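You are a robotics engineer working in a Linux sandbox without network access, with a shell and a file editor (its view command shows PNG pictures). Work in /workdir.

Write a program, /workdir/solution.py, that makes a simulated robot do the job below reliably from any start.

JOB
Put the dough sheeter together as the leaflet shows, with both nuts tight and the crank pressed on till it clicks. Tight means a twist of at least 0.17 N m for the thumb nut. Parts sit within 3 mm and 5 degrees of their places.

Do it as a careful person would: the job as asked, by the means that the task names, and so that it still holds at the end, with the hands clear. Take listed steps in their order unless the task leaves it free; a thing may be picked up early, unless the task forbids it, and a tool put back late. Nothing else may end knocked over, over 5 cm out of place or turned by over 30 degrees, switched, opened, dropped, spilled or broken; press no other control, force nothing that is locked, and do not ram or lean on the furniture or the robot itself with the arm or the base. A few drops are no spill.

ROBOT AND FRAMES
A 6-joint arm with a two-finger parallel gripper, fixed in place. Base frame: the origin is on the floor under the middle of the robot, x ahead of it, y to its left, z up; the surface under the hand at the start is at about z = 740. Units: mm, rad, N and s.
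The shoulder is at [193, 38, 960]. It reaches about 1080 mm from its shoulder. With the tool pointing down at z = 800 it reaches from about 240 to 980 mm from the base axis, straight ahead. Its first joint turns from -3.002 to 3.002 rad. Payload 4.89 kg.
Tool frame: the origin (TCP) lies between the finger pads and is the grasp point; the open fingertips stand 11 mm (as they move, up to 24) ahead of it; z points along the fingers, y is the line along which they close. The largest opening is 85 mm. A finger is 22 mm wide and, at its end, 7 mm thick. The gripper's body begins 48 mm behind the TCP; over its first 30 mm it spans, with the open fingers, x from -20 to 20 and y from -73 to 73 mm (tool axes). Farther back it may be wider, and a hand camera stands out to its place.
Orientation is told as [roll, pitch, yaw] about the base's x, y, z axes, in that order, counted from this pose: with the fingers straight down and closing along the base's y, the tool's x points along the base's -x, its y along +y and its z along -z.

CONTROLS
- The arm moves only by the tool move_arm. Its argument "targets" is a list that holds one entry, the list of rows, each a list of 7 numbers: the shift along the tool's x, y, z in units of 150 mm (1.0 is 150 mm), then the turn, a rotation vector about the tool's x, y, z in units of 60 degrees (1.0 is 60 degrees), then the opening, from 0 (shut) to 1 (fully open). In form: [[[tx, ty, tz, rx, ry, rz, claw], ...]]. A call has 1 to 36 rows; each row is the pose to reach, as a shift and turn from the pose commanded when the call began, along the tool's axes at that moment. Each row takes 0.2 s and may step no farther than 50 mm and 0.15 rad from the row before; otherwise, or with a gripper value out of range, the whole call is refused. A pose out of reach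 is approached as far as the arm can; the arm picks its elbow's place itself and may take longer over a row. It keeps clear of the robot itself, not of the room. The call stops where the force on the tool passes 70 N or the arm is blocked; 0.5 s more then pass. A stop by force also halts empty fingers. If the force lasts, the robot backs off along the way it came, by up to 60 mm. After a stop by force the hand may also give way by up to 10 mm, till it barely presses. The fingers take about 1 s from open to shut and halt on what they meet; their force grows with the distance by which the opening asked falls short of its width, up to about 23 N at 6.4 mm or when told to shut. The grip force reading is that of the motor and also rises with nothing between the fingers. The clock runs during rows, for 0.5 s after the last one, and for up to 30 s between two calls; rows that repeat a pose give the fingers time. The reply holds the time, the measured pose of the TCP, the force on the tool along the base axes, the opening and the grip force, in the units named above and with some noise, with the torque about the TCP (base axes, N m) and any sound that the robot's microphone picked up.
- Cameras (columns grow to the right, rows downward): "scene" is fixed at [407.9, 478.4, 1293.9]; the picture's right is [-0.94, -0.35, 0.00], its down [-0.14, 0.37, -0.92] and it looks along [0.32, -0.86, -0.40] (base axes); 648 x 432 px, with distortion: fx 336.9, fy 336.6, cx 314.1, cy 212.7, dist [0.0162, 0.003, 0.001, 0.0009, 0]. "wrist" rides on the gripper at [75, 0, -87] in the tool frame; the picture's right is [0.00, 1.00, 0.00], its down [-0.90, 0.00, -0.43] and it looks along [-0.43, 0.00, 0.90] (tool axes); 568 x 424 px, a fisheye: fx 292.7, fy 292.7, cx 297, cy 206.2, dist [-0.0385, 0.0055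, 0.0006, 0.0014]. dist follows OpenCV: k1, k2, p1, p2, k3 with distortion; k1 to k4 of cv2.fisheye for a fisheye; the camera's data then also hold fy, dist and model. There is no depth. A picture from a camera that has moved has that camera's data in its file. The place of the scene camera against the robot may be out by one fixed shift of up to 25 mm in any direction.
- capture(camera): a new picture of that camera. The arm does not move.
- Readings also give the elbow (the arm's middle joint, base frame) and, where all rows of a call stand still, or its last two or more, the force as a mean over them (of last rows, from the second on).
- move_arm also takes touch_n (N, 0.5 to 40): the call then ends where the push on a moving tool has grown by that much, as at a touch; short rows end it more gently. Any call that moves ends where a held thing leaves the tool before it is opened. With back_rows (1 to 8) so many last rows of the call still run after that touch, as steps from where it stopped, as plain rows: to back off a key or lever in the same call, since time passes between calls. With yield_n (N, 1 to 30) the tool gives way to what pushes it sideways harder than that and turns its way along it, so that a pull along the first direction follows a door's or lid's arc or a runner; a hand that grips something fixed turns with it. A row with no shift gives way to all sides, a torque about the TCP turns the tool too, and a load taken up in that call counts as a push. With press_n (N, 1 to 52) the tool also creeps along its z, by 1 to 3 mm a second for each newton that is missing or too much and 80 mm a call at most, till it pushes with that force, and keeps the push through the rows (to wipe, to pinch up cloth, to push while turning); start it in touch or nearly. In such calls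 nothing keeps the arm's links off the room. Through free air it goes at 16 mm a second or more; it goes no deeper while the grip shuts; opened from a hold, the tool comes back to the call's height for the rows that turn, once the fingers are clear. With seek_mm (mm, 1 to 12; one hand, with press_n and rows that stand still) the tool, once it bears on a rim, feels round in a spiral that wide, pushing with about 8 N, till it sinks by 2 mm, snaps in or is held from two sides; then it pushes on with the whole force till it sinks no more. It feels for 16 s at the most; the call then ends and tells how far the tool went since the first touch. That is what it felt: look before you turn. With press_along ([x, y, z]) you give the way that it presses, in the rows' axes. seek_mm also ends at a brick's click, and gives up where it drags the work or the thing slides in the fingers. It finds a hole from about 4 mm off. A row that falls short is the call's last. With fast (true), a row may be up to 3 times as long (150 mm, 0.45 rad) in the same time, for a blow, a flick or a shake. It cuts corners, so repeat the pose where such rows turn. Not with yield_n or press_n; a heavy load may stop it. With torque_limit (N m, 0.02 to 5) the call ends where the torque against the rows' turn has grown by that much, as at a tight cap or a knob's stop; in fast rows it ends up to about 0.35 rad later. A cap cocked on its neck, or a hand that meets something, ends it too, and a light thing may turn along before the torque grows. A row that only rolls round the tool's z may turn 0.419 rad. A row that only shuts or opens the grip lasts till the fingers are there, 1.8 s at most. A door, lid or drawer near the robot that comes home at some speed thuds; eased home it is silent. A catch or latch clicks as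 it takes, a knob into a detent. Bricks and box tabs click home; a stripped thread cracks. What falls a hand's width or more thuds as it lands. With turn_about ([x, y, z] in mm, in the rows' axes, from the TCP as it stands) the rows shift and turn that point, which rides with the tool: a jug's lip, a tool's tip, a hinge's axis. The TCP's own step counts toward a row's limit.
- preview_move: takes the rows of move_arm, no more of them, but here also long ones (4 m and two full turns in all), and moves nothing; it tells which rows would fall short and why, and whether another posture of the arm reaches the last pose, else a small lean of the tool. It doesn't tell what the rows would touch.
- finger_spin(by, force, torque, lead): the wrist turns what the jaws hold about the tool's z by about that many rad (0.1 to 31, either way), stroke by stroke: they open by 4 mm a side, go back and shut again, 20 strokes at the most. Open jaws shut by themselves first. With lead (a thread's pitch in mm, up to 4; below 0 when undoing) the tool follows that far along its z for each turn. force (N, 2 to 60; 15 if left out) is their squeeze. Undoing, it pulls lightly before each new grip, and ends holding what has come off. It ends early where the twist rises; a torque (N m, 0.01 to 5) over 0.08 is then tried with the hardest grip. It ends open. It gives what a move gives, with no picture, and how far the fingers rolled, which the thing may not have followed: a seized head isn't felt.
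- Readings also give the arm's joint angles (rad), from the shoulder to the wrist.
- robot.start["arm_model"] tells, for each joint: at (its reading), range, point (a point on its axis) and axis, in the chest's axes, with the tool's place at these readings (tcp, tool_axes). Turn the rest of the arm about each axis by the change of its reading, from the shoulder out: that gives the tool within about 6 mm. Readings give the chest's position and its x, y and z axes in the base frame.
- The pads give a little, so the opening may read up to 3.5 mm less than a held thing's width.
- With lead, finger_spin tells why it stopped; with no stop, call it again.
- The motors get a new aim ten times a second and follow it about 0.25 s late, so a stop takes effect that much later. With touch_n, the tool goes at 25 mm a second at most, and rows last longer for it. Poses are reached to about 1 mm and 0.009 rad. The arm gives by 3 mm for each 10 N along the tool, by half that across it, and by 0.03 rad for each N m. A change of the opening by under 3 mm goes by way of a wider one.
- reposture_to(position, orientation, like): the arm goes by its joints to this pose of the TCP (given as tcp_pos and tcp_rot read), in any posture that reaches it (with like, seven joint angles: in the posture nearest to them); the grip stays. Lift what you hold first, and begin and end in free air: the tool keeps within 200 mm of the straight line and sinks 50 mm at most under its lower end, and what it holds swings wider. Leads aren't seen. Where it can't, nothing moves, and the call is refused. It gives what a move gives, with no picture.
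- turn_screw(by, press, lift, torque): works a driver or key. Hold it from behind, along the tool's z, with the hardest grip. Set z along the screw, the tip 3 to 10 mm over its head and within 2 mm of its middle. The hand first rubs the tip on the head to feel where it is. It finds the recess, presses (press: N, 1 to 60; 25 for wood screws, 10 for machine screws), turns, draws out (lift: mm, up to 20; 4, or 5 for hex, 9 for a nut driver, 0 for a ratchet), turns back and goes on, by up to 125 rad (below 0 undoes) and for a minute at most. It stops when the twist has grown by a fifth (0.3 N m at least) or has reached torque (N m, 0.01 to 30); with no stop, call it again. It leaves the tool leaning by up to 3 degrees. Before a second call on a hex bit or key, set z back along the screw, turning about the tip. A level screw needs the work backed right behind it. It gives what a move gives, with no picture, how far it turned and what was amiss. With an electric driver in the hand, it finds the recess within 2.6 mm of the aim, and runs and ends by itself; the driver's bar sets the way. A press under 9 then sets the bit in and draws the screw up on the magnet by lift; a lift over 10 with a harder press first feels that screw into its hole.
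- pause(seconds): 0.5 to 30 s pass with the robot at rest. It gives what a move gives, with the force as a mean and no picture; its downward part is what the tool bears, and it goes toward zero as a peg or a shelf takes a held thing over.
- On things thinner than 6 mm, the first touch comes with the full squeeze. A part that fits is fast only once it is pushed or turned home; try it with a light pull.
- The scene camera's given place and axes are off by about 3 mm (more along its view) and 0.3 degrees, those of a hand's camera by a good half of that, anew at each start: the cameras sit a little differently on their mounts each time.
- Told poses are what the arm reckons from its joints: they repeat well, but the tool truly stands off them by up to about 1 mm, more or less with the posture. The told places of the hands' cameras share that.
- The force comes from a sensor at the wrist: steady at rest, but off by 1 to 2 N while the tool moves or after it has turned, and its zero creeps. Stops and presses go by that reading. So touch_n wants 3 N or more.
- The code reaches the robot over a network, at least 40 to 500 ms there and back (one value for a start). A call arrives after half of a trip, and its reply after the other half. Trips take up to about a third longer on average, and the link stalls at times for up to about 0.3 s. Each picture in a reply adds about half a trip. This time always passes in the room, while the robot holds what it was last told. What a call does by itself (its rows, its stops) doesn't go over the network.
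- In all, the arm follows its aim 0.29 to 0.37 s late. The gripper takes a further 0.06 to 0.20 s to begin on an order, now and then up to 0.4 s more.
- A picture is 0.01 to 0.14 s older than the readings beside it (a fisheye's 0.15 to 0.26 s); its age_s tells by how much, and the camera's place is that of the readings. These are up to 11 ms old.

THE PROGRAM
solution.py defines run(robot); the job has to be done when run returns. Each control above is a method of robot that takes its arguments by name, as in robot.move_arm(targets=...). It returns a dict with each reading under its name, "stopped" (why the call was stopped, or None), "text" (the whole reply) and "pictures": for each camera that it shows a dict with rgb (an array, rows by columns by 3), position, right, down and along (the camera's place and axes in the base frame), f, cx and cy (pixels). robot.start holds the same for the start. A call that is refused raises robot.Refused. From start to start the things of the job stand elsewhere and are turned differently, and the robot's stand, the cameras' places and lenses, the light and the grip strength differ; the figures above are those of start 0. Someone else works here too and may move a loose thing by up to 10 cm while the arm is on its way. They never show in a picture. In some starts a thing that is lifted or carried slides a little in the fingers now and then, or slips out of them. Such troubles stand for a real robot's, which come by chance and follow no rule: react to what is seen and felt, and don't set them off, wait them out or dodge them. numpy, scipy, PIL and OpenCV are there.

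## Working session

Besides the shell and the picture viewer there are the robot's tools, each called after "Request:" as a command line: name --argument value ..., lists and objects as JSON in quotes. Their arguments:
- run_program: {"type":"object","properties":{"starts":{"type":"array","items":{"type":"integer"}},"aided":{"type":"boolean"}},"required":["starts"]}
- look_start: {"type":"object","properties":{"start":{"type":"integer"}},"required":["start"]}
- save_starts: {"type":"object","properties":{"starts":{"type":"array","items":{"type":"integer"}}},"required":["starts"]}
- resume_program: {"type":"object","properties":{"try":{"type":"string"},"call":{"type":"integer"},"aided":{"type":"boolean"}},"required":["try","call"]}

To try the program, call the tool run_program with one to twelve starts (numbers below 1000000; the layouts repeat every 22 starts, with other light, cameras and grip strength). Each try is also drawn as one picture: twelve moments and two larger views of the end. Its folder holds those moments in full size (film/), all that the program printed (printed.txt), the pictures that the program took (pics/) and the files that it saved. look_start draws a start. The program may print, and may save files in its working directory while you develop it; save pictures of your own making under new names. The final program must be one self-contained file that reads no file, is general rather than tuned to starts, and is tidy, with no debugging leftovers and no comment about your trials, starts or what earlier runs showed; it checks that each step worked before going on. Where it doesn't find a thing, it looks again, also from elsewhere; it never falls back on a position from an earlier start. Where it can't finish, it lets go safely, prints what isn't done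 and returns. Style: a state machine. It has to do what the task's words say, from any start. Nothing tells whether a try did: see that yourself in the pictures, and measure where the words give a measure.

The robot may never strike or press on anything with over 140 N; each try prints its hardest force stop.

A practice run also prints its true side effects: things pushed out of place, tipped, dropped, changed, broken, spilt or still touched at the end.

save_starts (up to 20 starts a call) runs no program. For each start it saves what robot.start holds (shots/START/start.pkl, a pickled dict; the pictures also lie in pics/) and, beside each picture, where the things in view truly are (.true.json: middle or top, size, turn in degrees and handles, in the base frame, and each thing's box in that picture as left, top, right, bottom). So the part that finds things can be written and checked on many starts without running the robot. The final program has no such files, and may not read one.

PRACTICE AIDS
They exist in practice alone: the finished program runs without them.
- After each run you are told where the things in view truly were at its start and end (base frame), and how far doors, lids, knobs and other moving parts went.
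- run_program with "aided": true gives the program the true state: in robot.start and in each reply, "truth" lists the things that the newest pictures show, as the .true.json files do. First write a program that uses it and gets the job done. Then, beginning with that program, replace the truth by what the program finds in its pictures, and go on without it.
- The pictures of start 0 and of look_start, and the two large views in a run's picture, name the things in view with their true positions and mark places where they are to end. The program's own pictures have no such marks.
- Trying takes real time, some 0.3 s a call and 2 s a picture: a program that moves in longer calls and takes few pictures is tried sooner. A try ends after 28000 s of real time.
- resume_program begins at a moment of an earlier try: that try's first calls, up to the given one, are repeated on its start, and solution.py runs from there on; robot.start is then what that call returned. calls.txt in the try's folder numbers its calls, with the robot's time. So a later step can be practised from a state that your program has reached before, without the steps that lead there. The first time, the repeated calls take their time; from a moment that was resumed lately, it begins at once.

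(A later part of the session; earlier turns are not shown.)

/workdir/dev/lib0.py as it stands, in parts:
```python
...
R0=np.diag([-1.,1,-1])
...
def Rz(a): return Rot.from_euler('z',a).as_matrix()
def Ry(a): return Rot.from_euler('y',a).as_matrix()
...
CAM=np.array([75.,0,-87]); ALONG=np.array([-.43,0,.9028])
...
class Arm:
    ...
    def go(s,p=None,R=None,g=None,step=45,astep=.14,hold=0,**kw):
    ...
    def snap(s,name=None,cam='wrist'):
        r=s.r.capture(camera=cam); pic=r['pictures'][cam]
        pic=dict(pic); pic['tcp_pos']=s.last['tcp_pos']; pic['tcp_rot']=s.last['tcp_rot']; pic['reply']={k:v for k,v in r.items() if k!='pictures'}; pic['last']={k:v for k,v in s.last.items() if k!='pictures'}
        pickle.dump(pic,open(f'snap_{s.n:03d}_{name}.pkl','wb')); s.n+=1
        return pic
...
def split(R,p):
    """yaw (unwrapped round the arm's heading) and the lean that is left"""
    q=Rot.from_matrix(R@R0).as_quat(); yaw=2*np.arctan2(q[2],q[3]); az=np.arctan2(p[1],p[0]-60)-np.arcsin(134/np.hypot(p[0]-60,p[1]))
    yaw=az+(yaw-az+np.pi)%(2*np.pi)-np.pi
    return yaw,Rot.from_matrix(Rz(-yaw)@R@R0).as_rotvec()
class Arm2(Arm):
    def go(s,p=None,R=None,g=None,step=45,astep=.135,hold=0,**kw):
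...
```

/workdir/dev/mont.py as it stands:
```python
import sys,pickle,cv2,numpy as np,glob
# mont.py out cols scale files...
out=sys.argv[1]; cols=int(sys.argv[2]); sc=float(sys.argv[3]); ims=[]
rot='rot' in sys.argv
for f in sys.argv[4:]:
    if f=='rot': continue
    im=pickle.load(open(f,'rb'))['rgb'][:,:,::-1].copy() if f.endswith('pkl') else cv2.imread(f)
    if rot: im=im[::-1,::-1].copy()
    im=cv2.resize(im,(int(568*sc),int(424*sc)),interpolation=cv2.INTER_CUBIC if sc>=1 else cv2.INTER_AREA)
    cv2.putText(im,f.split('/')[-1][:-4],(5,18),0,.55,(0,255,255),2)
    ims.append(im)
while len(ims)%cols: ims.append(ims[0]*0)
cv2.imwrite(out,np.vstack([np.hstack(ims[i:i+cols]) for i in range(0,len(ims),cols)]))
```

```bash
cd /workdir && python dev/mont.py v/m.png 4 0.85 runs/008_start7/snap_*.pkl runs/008_start5/snap_00[4567]*.pkl runs/008_start4/snap_00[3457]*.pkl rot
```

```text
(no output)
```

View /workdir/v/m.png

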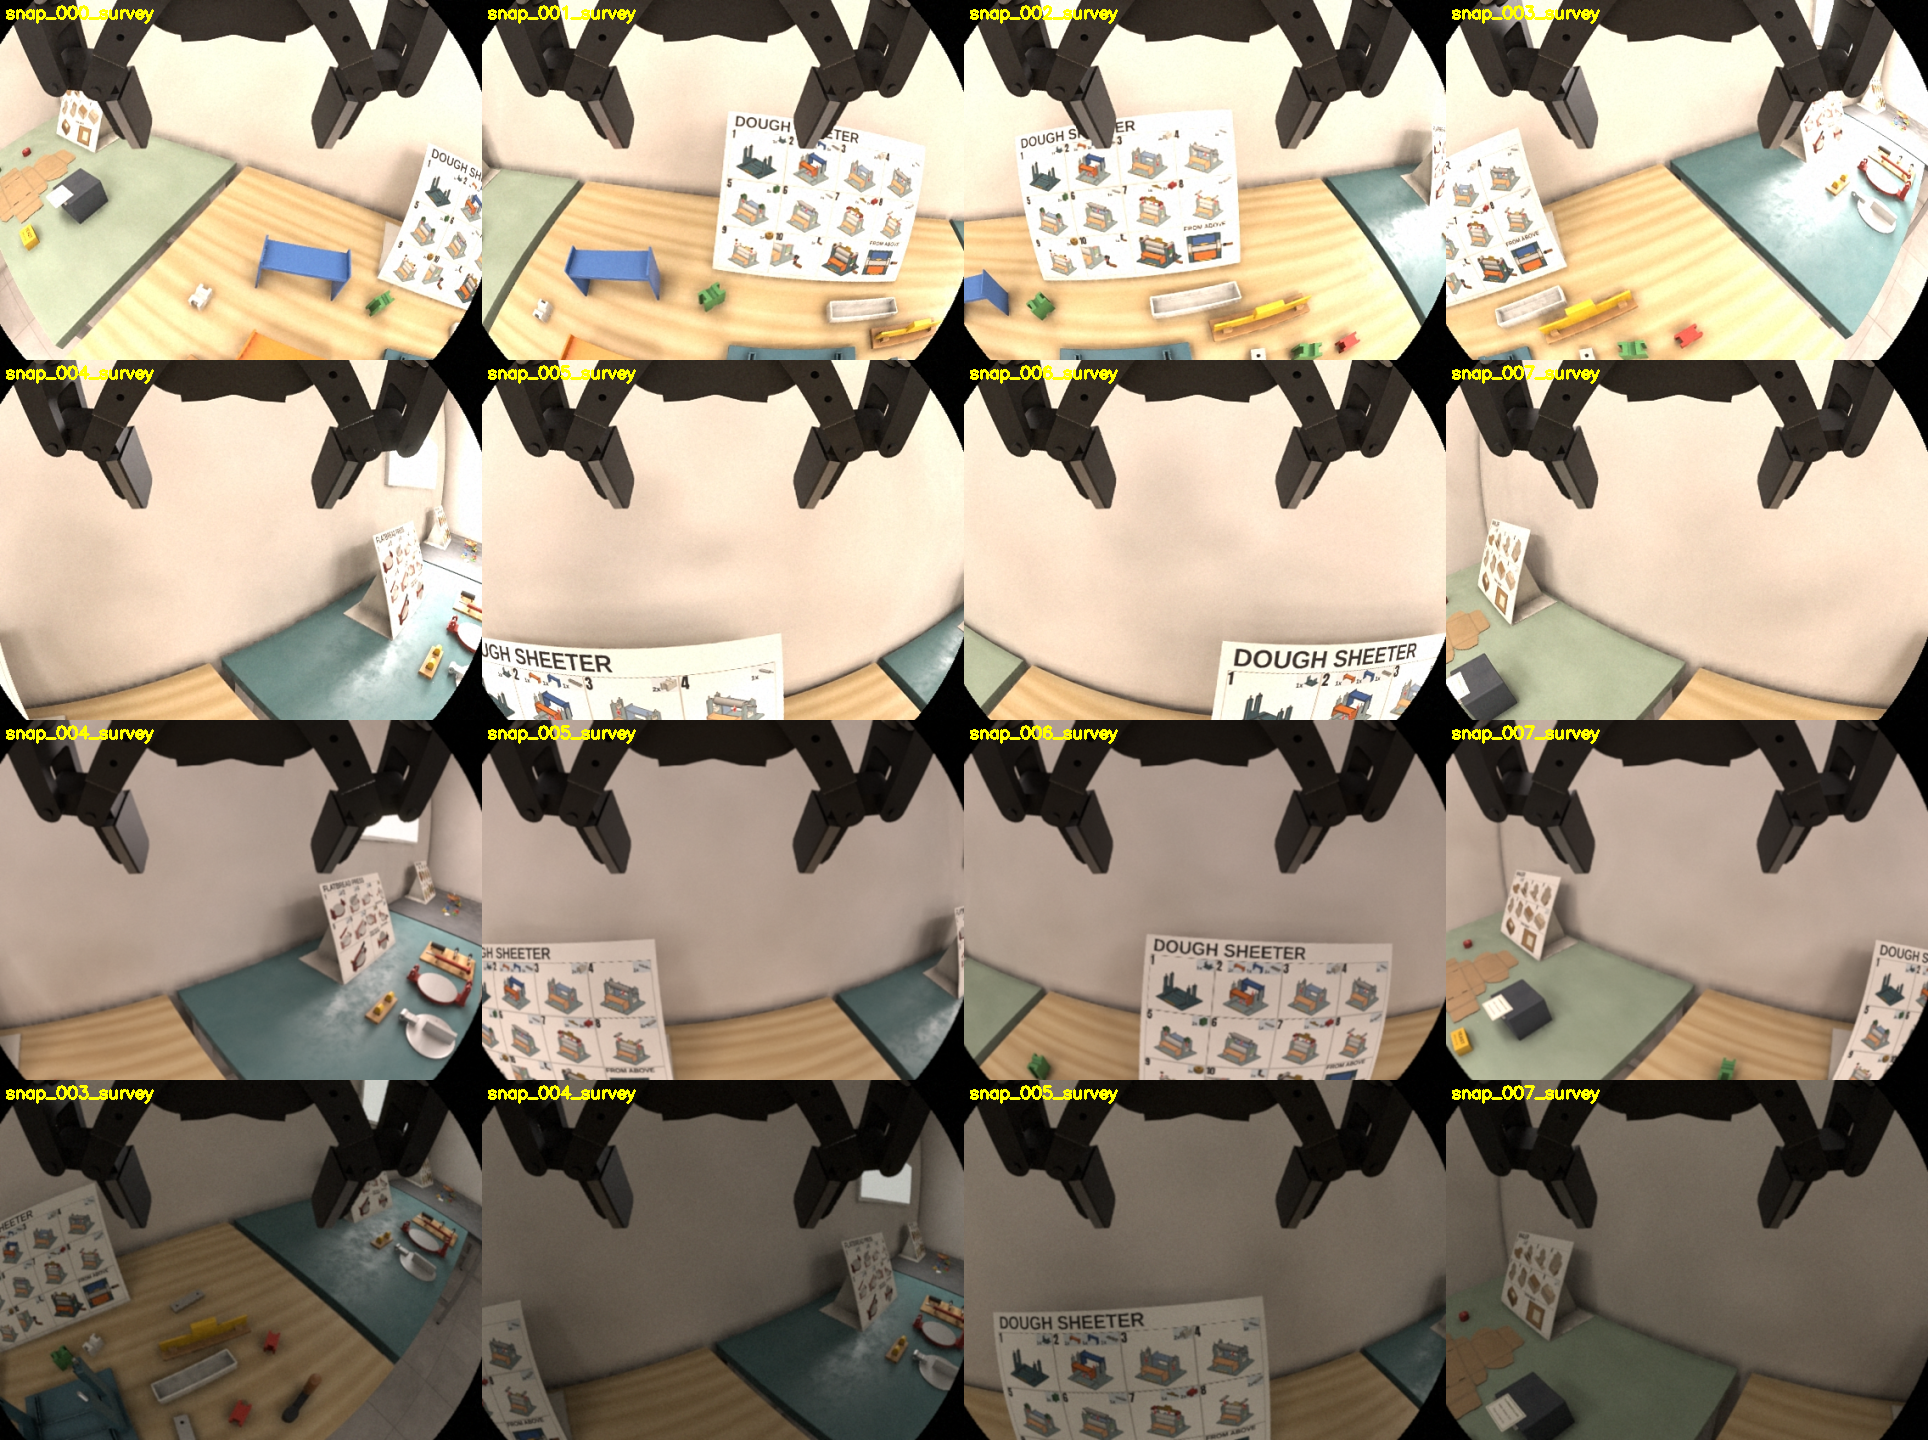

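```bash
cd /workdir && cat dev/lib0.py > solution.py && cat >> solution.py <<'E'
def run(robot):
    a=Arm2(robot)
    a.go([a.p[0],a.p[1],max(a.p[2],1070)])
    views=[(az,520,12) for az in(-14,-37,-60,-83)]+[(az,745,0) for az in(-83,-60,-37,-14)]
    things={}
    for az,r,t in views:
        az=np.radians(az); R=Rz(az)@Ry(np.radians(t))@R0
        p=np.array([60+r*np.cos(az),r*np.sin(az),1160])-R@CAM
        res=a.go(p,R,hold=2)
        if res['stopped']: print('STOP',res['stopped'])
        tr=a.snap('survey')['reply']['truth']
        for t in (tr['things'] if isinstance(tr,dict) else tr): things[tuple(t['centre'])]=t['name']
    for c in sorted(things,key=lambda c:-np.arctan2(c[1],c[0])):
        az=np.arctan2(c[1],c[0]-60); r=min(np.hypot(c[0]-60,c[1])+25,880)
        if np.hypot(c[0]-60,c[1])>1100: continue
        a.go([60+r*np.cos(az),r*np.sin(az),950],Rz(az)@R0,hold=2)
        a.snap(things[c].split()[0])
E
```

```text
(no output)
```

Request:
run_program --starts '[4,7,12,13,14,16,17,19,21]' --aided true

```text
start 4: the program ran to its end; ended at 62 s after 49 calls; force stops 0; side effects: none; picture: runs/009_start4/film.png
truly, at the start (base frame, mm): feed table middle [703.0, -513.0, 789.0], turned -47.0 degrees; take-off table middle [616.0, -413.0, 772.0], turned -133.0 degrees; flour pan middle [247.0, -775.0, 751.0], turned -135.0 degrees; bed block middle [797.0, -404.0, 751.0], turned -130.0 degrees; bed block middle [482.0, -772.0, 751.0], turned 169.0 degrees; gap block middle [527.0, -707.0, 761.0], turned 152.0 degrees; gap block middle [101.0, -638.0, 761.0], turned -51.0 degrees; top block middle [121.0, -885.0, 750.0], turned -6.0 degrees; top block middle [151.0, -725.0, 750.0], turned 167.0 degrees; plain roller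 middle [563.0, -310.0, 774.0], turned -47.0 degrees; drive roller middle [501.0, -265.0, 774.0], turned -37.0 degrees; finger guard middle [254.0, -867.0, 776.0], turned -143.0 degrees; cap bar middle [225.0, -659.0, 746.0], turned -147.0 degrees; cap bar middle [324.0, -958.0, 746.0], turned 145.0 degrees; thumb nut middle [148.0, -600.0, 748.0], turned -145.0 degrees; thumb nut middle [260.0, -544.0, 748.0], turned -59.0 degrees
truly, at the end (base frame, mm): feed table middle [703.0, -513.0, 789.0], turned -47.0 degrees; take-off table middle [616.0, -413.0, 772.0], turned -133.0 degrees; flour pan middle [247.0, -775.0, 751.0], turned -135.0 degrees; bed block middle [797.0, -404.0, 751.0], turned -130.0 degrees; bed block middle [482.0, -772.0, 751.0], turned 169.0 degrees; gap block middle [527.0, -707.0, 761.0], turned 152.0 degrees; gap block middle [101.0, -638.0, 761.0], turned -51.0 degrees; top block middle [121.0, -885.0, 750.0], turned -6.0 degrees; top block middle [151.0, -725.0, 750.0], turned 167.0 degrees; plain roller middle [563.0, -310.0, 774.0], turned -47.0 degrees; drive roller middle [501.0, -265.0, 774.0], turned -37.0 degrees; finger guard middle [254.0, -867.0, 776.0], turned -143.0 degrees; cap bar middle [225.0, -659.0, 746.0], turned -147.0 degrees; cap bar middle [324.0, -958.0, 746.0], turned 145.0 degrees; thumb nut middle [148.0, -600.0, 748.0], turned -145.0 degrees; thumb nut middle [260.0, -544.0, 748.0], turned -59.0 degrees

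start 7: the program ran to its end; ended at 58 s after 49 calls; force stops 0; side effects: none; picture: runs/009_start7/film.png
truly, at the start (base frame, mm): feed table middle [785.0, -329.0, 789.0], turned -120.0 degrees; take-off table middle [627.0, -247.0, 772.0], turned -134.0 degrees; flour pan middle [448.0, -671.0, 751.0], turned 46.0 degrees; bed block middle [800.0, -144.0, 751.0], turned 47.0 degrees; bed block middle [309.0, -299.0, 751.0], turned -77.0 degrees; gap block middle [666.0, -463.0, 761.0], turned -1.0 degrees; gap block middle [226.0, -669.0, 761.0], turned 114.0 degrees; top block middle [147.0, -720.0, 750.0], turned -44.0 degrees; top block middle [-17.0, -667.0, 750.0], turned 100.0 degrees; plain roller middle [589.0, -167.0, 774.0], turned -47.0 degrees; drive roller middle [527.0, -122.0, 774.0], turned -37.0 degrees; finger guard middle [327.0, -704.0, 776.0], turned -134.0 degrees; cap bar middle [284.0, -610.0, 746.0], turned 34.0 degrees; cap bar middle [187.0, -493.0, 746.0], turned -79.0 degrees; thumb nut middle [138.0, -443.0, 748.0], turned 2.0 degrees; thumb nut middle [240.0, -384.0, 748.0], turned -135.0 degrees
truly, at the end (base frame, mm): feed table middle [785.0, -329.0, 789.0], turned -120.0 degrees; take-off table middle [627.0, -247.0, 772.0], turned -134.0 degrees; flour pan middle [448.0, -671.0, 751.0], turned 46.0 degrees; bed block middle [800.0, -144.0, 751.0], turned 47.0 degrees; bed block middle [309.0, -299.0, 751.0], turned -77.0 degrees; gap block middle [666.0, -463.0, 761.0], turned -1.0 degrees; gap block middle [226.0, -669.0, 761.0], turned 114.0 degrees; top block middle [147.0, -720.0, 750.0], turned -44.0 degrees; top block middle [-17.0, -667.0, 750.0], turned 100.0 degrees; plain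 roller middle [589.0, -167.0, 774.0], turned -47.0 degrees; drive roller middle [527.0, -122.0, 774.0], turned -37.0 degrees; finger guard middle [327.0, -704.0, 776.0], turned -134.0 degrees; cap bar middle [284.0, -610.0, 746.0], turned 34.0 degrees; cap bar middle [187.0, -493.0, 746.0], turned -79.0 degrees; thumb nut middle [138.0, -443.0, 748.0], turned 2.0 degrees; thumb nut middle [240.0, -384.0, 748.0], turned -135.0 degrees

start 12: the program ran to its end; ended at 73 s after 49 calls; force stops 0; side effects: none; picture: runs/009_start12/film.png
truly, at the start (base frame, mm): feed table middle [706.0, -423.0, 789.0], turned -105.0 degrees; take-off table middle [609.0, -333.0, 772.0], turned -131.0 degrees; flour pan middle [324.0, -664.0, 751.0], turned -124.0 degrees; bed block middle [805.0, -525.0, 751.0], turned 58.0 degrees; bed block middle [247.0, -517.0, 751.0], turned 65.0 degrees; gap block middle [796.0, -181.0, 761.0], turned 84.0 degrees; gap block middle [229.0, -618.0, 761.0], turned 132.0 degrees; top block middle [533.0, -607.0, 750.0], turned -14.0 degrees; top block middle [160.0, -717.0, 750.0], turned 11.0 degrees; plain roller middle [646.0, -176.0, 774.0], turned -48.0 degrees; drive roller middle [585.0, -130.0, 774.0], turned -38.0 degrees; finger guard middle [369.0, -759.0, 776.0], turned -150.0 degrees; cap bar middle [282.0, -434.0, 746.0], turned -167.0 degrees; cap bar middle [197.0, -539.0, 746.0], turned -141.0 degrees; thumb nut middle [432.0, -249.0, 748.0], turned 136.0 degrees; thumb nut middle [126.0, -546.0, 748.0], turned -7.0 degrees
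truly, at the end (base frame, mm): feed table middle [706.0, -423.0, 789.0], turned -105.0 degrees; take-off table middle [609.0, -333.0, 772.0], turned -131.0 degrees; flour pan middle [324.0, -664.0, 751.0], turned -124.0 degrees; bed block middle [805.0, -525.0, 751.0], turned 58.0 degrees; bed block middle [247.0, -517.0, 751.0], turned 65.0 degrees; gap block middle [796.0, -181.0, 761.0], turned 84.0 degrees; gap block middle [229.0, -618.0, 761.0], turned 132.0 degrees; top block middle [533.0, -607.0, 750.0], turned -14.0 degrees; top block middle [160.0, -717.0, 750.0], turned 11.0 degrees; plain roller middle [646.0, -176.0, 774.0], turned -48.0 degrees; drive roller middle [585.0, -130.0, 774.0], turned -38.0 degrees; finger guard middle [369.0, -759.0, 776.0], turned -150.0 degrees; cap bar middle [282.0, -434.0, 746.0], turned -167.0 degrees; cap bar middle [197.0, -539.0, 746.0], turned -141.0 degrees; thumb nut middle [432.0, -249.0, 748.0], turned 136.0 degrees; thumb nut middle [126.0, -546.0, 748.0], turned -7.0 degrees

start 13: the program ran to its end; ended at 55 s after 49 calls; force stops 0; side effects: none; picture: runs/009_start13/film.png
truly, at the start (base frame, mm): feed table middle [916.0, -400.0, 789.0], turned 140.0 degrees; take-off table middle [722.0, -372.0, 772.0], turned -139.0 degrees; flour pan middle [723.0, -600.0, 751.0], turned -140.0 degrees; bed block middle [925.0, -264.0, 751.0], turned -131.0 degrees; bed block middle [619.0, -706.0, 751.0], turned 170.0 degrees; gap block middle [853.0, -456.0, 761.0], turned -7.0 degrees; gap block middle [308.0, -762.0, 761.0], turned -107.0 degrees; top block middle [477.0, -344.0, 750.0], turned 58.0 degrees; top block middle [390.0, -483.0, 750.0], turned -59.0 degrees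; plain roller middle [725.0, -242.0, 774.0], turned -38.0 degrees; drive roller middle [657.0, -207.0, 774.0], turned -28.0 degrees; finger guard middle [436.0, -796.0, 776.0], turned -118.0 degrees; cap bar middle [382.0, -627.0, 746.0], turned 157.0 degrees; cap bar middle [212.0, -781.0, 746.0], turned 51.0 degrees; thumb nut middle [612.0, -359.0, 748.0], turned 126.0 degrees; thumb nut middle [459.0, -435.0, 748.0], turned 135.0 degrees
truly, at the end (base frame, mm): feed table middle [916.0, -400.0, 789.0], turned 140.0 degrees; take-off table middle [722.0, -372.0, 772.0], turned -139.0 degrees; flour pan middle [723.0, -600.0, 751.0], turned -140.0 degrees; bed block middle [925.0, -264.0, 751.0], turned -131.0 degrees; bed block middle [619.0, -706.0, 751.0], turned 170.0 degrees; gap block middle [853.0, -456.0, 761.0], turned -7.0 degrees; gap block middle [308.0, -762.0, 761.0], turned -107.0 degrees; top block middle [477.0, -344.0, 750.0], turned 58.0 degrees; top block middle [390.0, -483.0, 750.0], turned -59.0 degrees; plain roller middle [725.0, -242.0, 774.0], turned -38.0 degrees; drive roller middle [657.0, -207.0, 774.0], turned -28.0 degrees; finger guard middle [436.0, -796.0, 776.0], turned -118.0 degrees; cap bar middle [382.0, -627.0, 746.0], turned 157.0 degrees; cap bar middle [212.0, -781.0, 746.0], turned 51.0 degrees; thumb nut middle [612.0, -359.0, 748.0], turned 126.0 degrees; thumb nut middle [459.0, -435.0, 748.0], turned 135.0 degrees

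start 14: the program ran to its end; ended at 59 s after 49 calls; force stops 0; side effects: none; picture: runs/009_start14/film.png
truly, at the start (base frame, mm): feed table middle [831.0, -338.0, 789.0], turned 119.0 degrees; take-off table middle [894.0, -253.0, 772.0], turned -45.0 degrees; flour pan middle [344.0, -635.0, 751.0], turned -126.0 degrees; bed block middle [817.0, -126.0, 751.0], turned 151.0 degrees; bed block middle [386.0, -496.0, 751.0], turned -81.0 degrees; gap block middle [752.0, -488.0, 761.0], turned -129.0 degrees; gap block middle [634.0, -613.0, 761.0], turned 167.0 degrees; top block middle [113.0, -647.0, 750.0], turned -142.0 degrees; top block middle [240.0, -740.0, 750.0], turned -23.0 degrees; plain roller middle [689.0, -124.0, 774.0], turned -45.0 degrees; drive roller middle [626.0, -80.0, 774.0], turned -35.0 degrees; finger guard middle [433.0, -720.0, 776.0], turned -146.0 degrees; cap bar middle [218.0, -430.0, 746.0], turned 135.0 degrees; cap bar middle [298.0, -456.0, 746.0], turned -35.0 degrees; thumb nut middle [513.0, -219.0, 748.0], turned -174.0 degrees; thumb nut middle [393.0, -322.0, 748.0], turned 33.0 degrees
truly, at the end (base frame, mm): feed table middle [831.0, -338.0, 789.0], turned 119.0 degrees; take-off table middle [894.0, -253.0, 772.0], turned -45.0 degrees; flour pan middle [344.0, -635.0, 751.0], turned -126.0 degrees; bed block middle [817.0, -126.0, 751.0], turned 151.0 degrees; bed block middle [386.0, -496.0, 751.0], turned -81.0 degrees; gap block middle [752.0, -488.0, 761.0], turned -129.0 degrees; gap block middle [634.0, -613.0, 761.0], turned 167.0 degrees; top block middle [113.0, -647.0, 750.0], turned -142.0 degrees; top block middle [240.0, -740.0, 750.0], turned -23.0 degrees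; plain roller middle [689.0, -124.0, 774.0], turned -45.0 degrees; drive roller middle [626.0, -80.0, 774.0], turned -35.0 degrees; finger guard middle [433.0, -720.0, 776.0], turned -146.0 degrees; cap bar middle [218.0, -430.0, 746.0], turned 135.0 degrees; cap bar middle [298.0, -456.0, 746.0], turned -35.0 degrees; thumb nut middle [513.0, -219.0, 748.0], turned -174.0 degrees; thumb nut middle [393.0, -322.0, 748.0], turned 33.0 degrees

start 16: the program ran to its end; ended at 57 s after 49 calls; force stops 0; side effects: none; picture: runs/009_start16/film.png
truly, at the start (base frame, mm): feed table middle [838.0, -366.0, 789.0], turned 36.0 degrees; take-off table middle [729.0, -335.0, 772.0], turned -131.0 degrees; flour pan middle [471.0, -829.0, 751.0], turned 55.0 degrees; bed block middle [928.0, -275.0, 751.0], turned 157.0 degrees; bed block middle [309.0, -526.0, 751.0], turned -6.0 degrees; gap block middle [969.0, -390.0, 761.0], turned 21.0 degrees; gap block middle [353.0, -684.0, 761.0], turned -176.0 degrees; top block middle [473.0, -331.0, 750.0], turned 135.0 degrees; top block middle [272.0, -630.0, 750.0], turned -67.0 degrees; plain roller middle [691.0, -214.0, 774.0], turned -35.0 degrees; drive roller middle [621.0, -182.0, 774.0], turned -25.0 degrees; finger guard middle [424.0, -742.0, 776.0], turned -135.0 degrees; cap bar middle [372.0, -407.0, 746.0], turned 79.0 degrees; cap bar middle [402.0, -618.0, 746.0], turned 104.0 degrees; thumb nut middle [664.0, -588.0, 748.0], turned -174.0 degrees; thumb nut middle [192.0, -620.0, 748.0], turned 104.0 degrees
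truly, at the end (base frame, mm): feed table middle [838.0, -366.0, 789.0], turned 36.0 degrees; take-off table middle [729.0, -335.0, 772.0], turned -131.0 degrees; flour pan middle [471.0, -829.0, 751.0], turned 55.0 degrees; bed block middle [928.0, -275.0, 751.0], turned 157.0 degrees; bed block middle [309.0, -526.0, 751.0], turned -6.0 degrees; gap block middle [969.0, -390.0, 761.0], turned 21.0 degrees; gap block middle [353.0, -684.0, 761.0], turned -176.0 degrees; top block middle [473.0, -331.0, 750.0], turned 135.0 degrees; top block middle [272.0, -630.0, 750.0], turned -67.0 degrees; plain roller middle [691.0, -214.0, 774.0], turned -35.0 degrees; drive roller middle [621.0, -182.0, 774.0], turned -25.0 degrees; finger guard middle [424.0, -742.0, 776.0], turned -135.0 degrees; cap bar middle [372.0, -407.0, 746.0], turned 79.0 degrees; cap bar middle [402.0, -618.0, 746.0], turned 104.0 degrees; thumb nut middle [664.0, -588.0, 748.0], turned -174.0 degrees; thumb nut middle [192.0, -620.0, 748.0], turned 104.0 degrees

start 17: the program ran to its end; ended at 65 s after 49 calls; force stops 0; side effects: none; picture: runs/009_start17/film.png
truly, at the start (base frame, mm): feed table middle [821.0, -517.0, 789.0], turned -41.0 degrees; take-off table middle [589.0, -456.0, 772.0], turned 32.0 degrees; flour pan middle [457.0, -826.0, 751.0], turned 44.0 degrees; bed block middle [579.0, -647.0, 751.0], turned 112.0 degrees; bed block middle [340.0, -806.0, 751.0], turned -11.0 degrees; gap block middle [631.0, -540.0, 761.0], turned -155.0 degrees; gap block middle [213.0, -569.0, 761.0], turned 180.0 degrees; top block middle [69.0, -883.0, 750.0], turned 41.0 degrees; top block middle [252.0, -827.0, 750.0], turned -22.0 degrees; plain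 roller middle [561.0, -349.0, 774.0], turned -44.0 degrees; drive roller middle [497.0, -307.0, 774.0], turned -34.0 degrees; finger guard middle [273.0, -934.0, 776.0], turned -122.0 degrees; cap bar middle [203.0, -762.0, 746.0], turned -95.0 degrees; cap bar middle [175.0, -635.0, 746.0], turned -160.0 degrees; thumb nut middle [290.0, -404.0, 748.0], turned 165.0 degrees; thumb nut middle [83.0, -800.0, 748.0], turned -150.0 degrees
truly, at the end (base frame, mm): feed table middle [821.0, -517.0, 789.0], turned -41.0 degrees; take-off table middle [589.0, -456.0, 772.0], turned 32.0 degrees; flour pan middle [457.0, -826.0, 751.0], turned 44.0 degrees; bed block middle [579.0, -647.0, 751.0], turned 112.0 degrees; bed block middle [340.0, -806.0, 751.0], turned -11.0 degrees; gap block middle [631.0, -540.0, 761.0], turned -155.0 degrees; gap block middle [213.0, -569.0, 761.0], turned 180.0 degrees; top block middle [69.0, -883.0, 750.0], turned 41.0 degrees; top block middle [252.0, -827.0, 750.0], turned -22.0 degrees; plain roller middle [561.0, -349.0, 774.0], turned -44.0 degrees; drive roller middle [497.0, -307.0, 774.0], turned -34.0 degrees; finger guard middle [273.0, -934.0, 776.0], turned -122.0 degrees; cap bar middle [203.0, -762.0, 746.0], turned -95.0 degrees; cap bar middle [175.0, -635.0, 746.0], turned -160.0 degrees; thumb nut middle [290.0, -404.0, 748.0], turned 165.0 degrees; thumb nut middle [83.0, -800.0, 748.0], turned -150.0 degrees

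start 19: the program ran to its end; ended at 74 s after 49 calls; force stops 0; side effects: none; picture: runs/009_start19/film.png
truly, at the start (base frame, mm): feed table middle [817.0, -389.0, 789.0], turned -141.0 degrees; take-off table middle [771.0, -301.0, 772.0], turned 45.0 degrees; flour pan middle [424.0, -678.0, 751.0], turned -144.0 degrees; bed block middle [972.0, -424.0, 751.0], turned 88.0 degrees; bed block middle [399.0, -613.0, 751.0], turned -43.0 degrees; gap block middle [752.0, -562.0, 761.0], turned 107.0 degrees; gap block middle [496.0, -883.0, 761.0], turned 73.0 degrees; top block middle [232.0, -610.0, 750.0], turned -52.0 degrees; top block middle [341.0, -776.0, 750.0], turned 114.0 degrees; plain roller middle [729.0, -220.0, 774.0], turned -48.0 degrees; drive roller middle [667.0, -174.0, 774.0], turned -38.0 degrees; finger guard middle [486.0, -759.0, 776.0], turned -133.0 degrees; cap bar middle [359.0, -545.0, 746.0], turned -124.0 degrees; cap bar middle [554.0, -788.0, 746.0], turned 126.0 degrees; thumb nut middle [417.0, -421.0, 748.0], turned 107.0 degrees; thumb nut middle [321.0, -608.0, 748.0], turned -90.0 degrees
truly, at the end (base frame, mm): feed table middle [817.0, -389.0, 789.0], turned -141.0 degrees; take-off table middle [771.0, -301.0, 772.0], turned 45.0 degrees; flour pan middle [424.0, -678.0, 751.0], turned -144.0 degrees; bed block middle [972.0, -424.0, 751.0], turned 88.0 degrees; bed block middle [399.0, -613.0, 751.0], turned -43.0 degrees; gap block middle [752.0, -562.0, 761.0], turned 107.0 degrees; gap block middle [496.0, -883.0, 761.0], turned 73.0 degrees; top block middle [232.0, -610.0, 750.0], turned -52.0 degrees; top block middle [341.0, -776.0, 750.0], turned 114.0 degrees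; plain roller middle [729.0, -220.0, 774.0], turned -48.0 degrees; drive roller middle [667.0, -174.0, 774.0], turned -38.0 degrees; finger guard middle [486.0, -759.0, 776.0], turned -133.0 degrees; cap bar middle [359.0, -545.0, 746.0], turned -124.0 degrees; cap bar middle [554.0, -788.0, 746.0], turned 126.0 degrees; thumb nut middle [417.0, -421.0, 748.0], turned 107.0 degrees; thumb nut middle [321.0, -608.0, 748.0], turned -90.0 degrees

start 21: the program ran to its end; ended at 65 s after 49 calls; force stops 0; side effects: none; picture: runs/009_start21/film.png
truly, at the start (base frame, mm): feed table middle [558.0, -469.0, 789.0], turned -133.0 degrees; take-off table middle [767.0, -406.0, 772.0], turned 75.0 degrees; flour pan middle [185.0, -809.0, 751.0], turned -128.0 degrees; bed block middle [605.0, -335.0, 751.0], turned 41.0 degrees; bed block middle [283.0, -997.0, 751.0], turned -101.0 degrees; gap block middle [640.0, -524.0, 761.0], turned -48.0 degrees; gap block middle [109.0, -977.0, 761.0], turned -147.0 degrees; top block middle [51.0, -814.0, 750.0], turned -134.0 degrees; top block middle [362.0, -841.0, 750.0], turned 64.0 degrees; plain roller middle [509.0, -311.0, 774.0], turned -42.0 degrees; drive roller middle [443.0, -272.0, 774.0], turned -32.0 degrees; finger guard middle [239.0, -865.0, 776.0], turned -135.0 degrees; cap bar middle [414.0, -769.0, 746.0], turned 16.0 degrees; cap bar middle [114.0, -750.0, 746.0], turned 1.0 degrees; thumb nut middle [540.0, -600.0, 748.0], turned -66.0 degrees; thumb nut middle [233.0, -419.0, 748.0], turned -164.0 degrees
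truly, at the end (base frame, mm): feed table middle [558.0, -469.0, 789.0], turned -133.0 degrees; take-off table middle [767.0, -406.0, 772.0], turned 75.0 degrees; flour pan middle [185.0, -809.0, 751.0], turned -128.0 degrees; bed block middle [605.0, -335.0, 751.0], turned 41.0 degrees; bed block middle [283.0, -997.0, 751.0], turned -101.0 degrees; gap block middle [640.0, -524.0, 761.0], turned -48.0 degrees; gap block middle [109.0, -977.0, 761.0], turned -147.0 degrees; top block middle [51.0, -814.0, 750.0], turned -134.0 degrees; top block middle [362.0, -841.0, 750.0], turned 64.0 degrees; plain roller middle [509.0, -311.0, 774.0], turned -42.0 degrees; drive roller middle [443.0, -272.0, 774.0], turned -32.0 degrees; finger guard middle [239.0, -865.0, 776.0], turned -135.0 degrees; cap bar middle [414.0, -769.0, 746.0], turned 16.0 degrees; cap bar middle [114.0, -750.0, 746.0], turned 1.0 degrees; thumb nut middle [540.0, -600.0, 748.0], turned -66.0 degrees; thumb nut middle [233.0, -419.0, 748.0], turned -164.0 degrees
```

```bash
cd /workdir; ls runs/009_start21 | tr '\n' ' '; python dev/mont.py v/m.png 4 0.85 runs/009_start7/snap_00[0-7]*.pkl runs/009_start21/snap_01[4-9]*.pkl runs/009_start21/snap_02[01]*.pkl rot
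```

```text
calls.txt film film.png pics printed.txt snap_000_survey.pkl snap_001_survey.pkl snap_002_survey.pkl snap_003_survey.pkl snap_004_survey.pkl snap_005_survey.pkl snap_006_survey.pkl snap_007_survey.pkl snap_008_take-off.pkl snap_009_bed.pkl snap_010_plain.pkl snap_011_drive.pkl snap_012_gap.pkl snap_013_feed.pkl snap_014_thumb.pkl snap_015_thumb.pkl snap_016_cap.pkl snap_017_top.pkl snap_018_bed.pkl snap_019_finger.pkl snap_020_flour.pkl snap_021_cap.pkl snap_022_gap.pkl snap_023_top.pkl solution.py 
```

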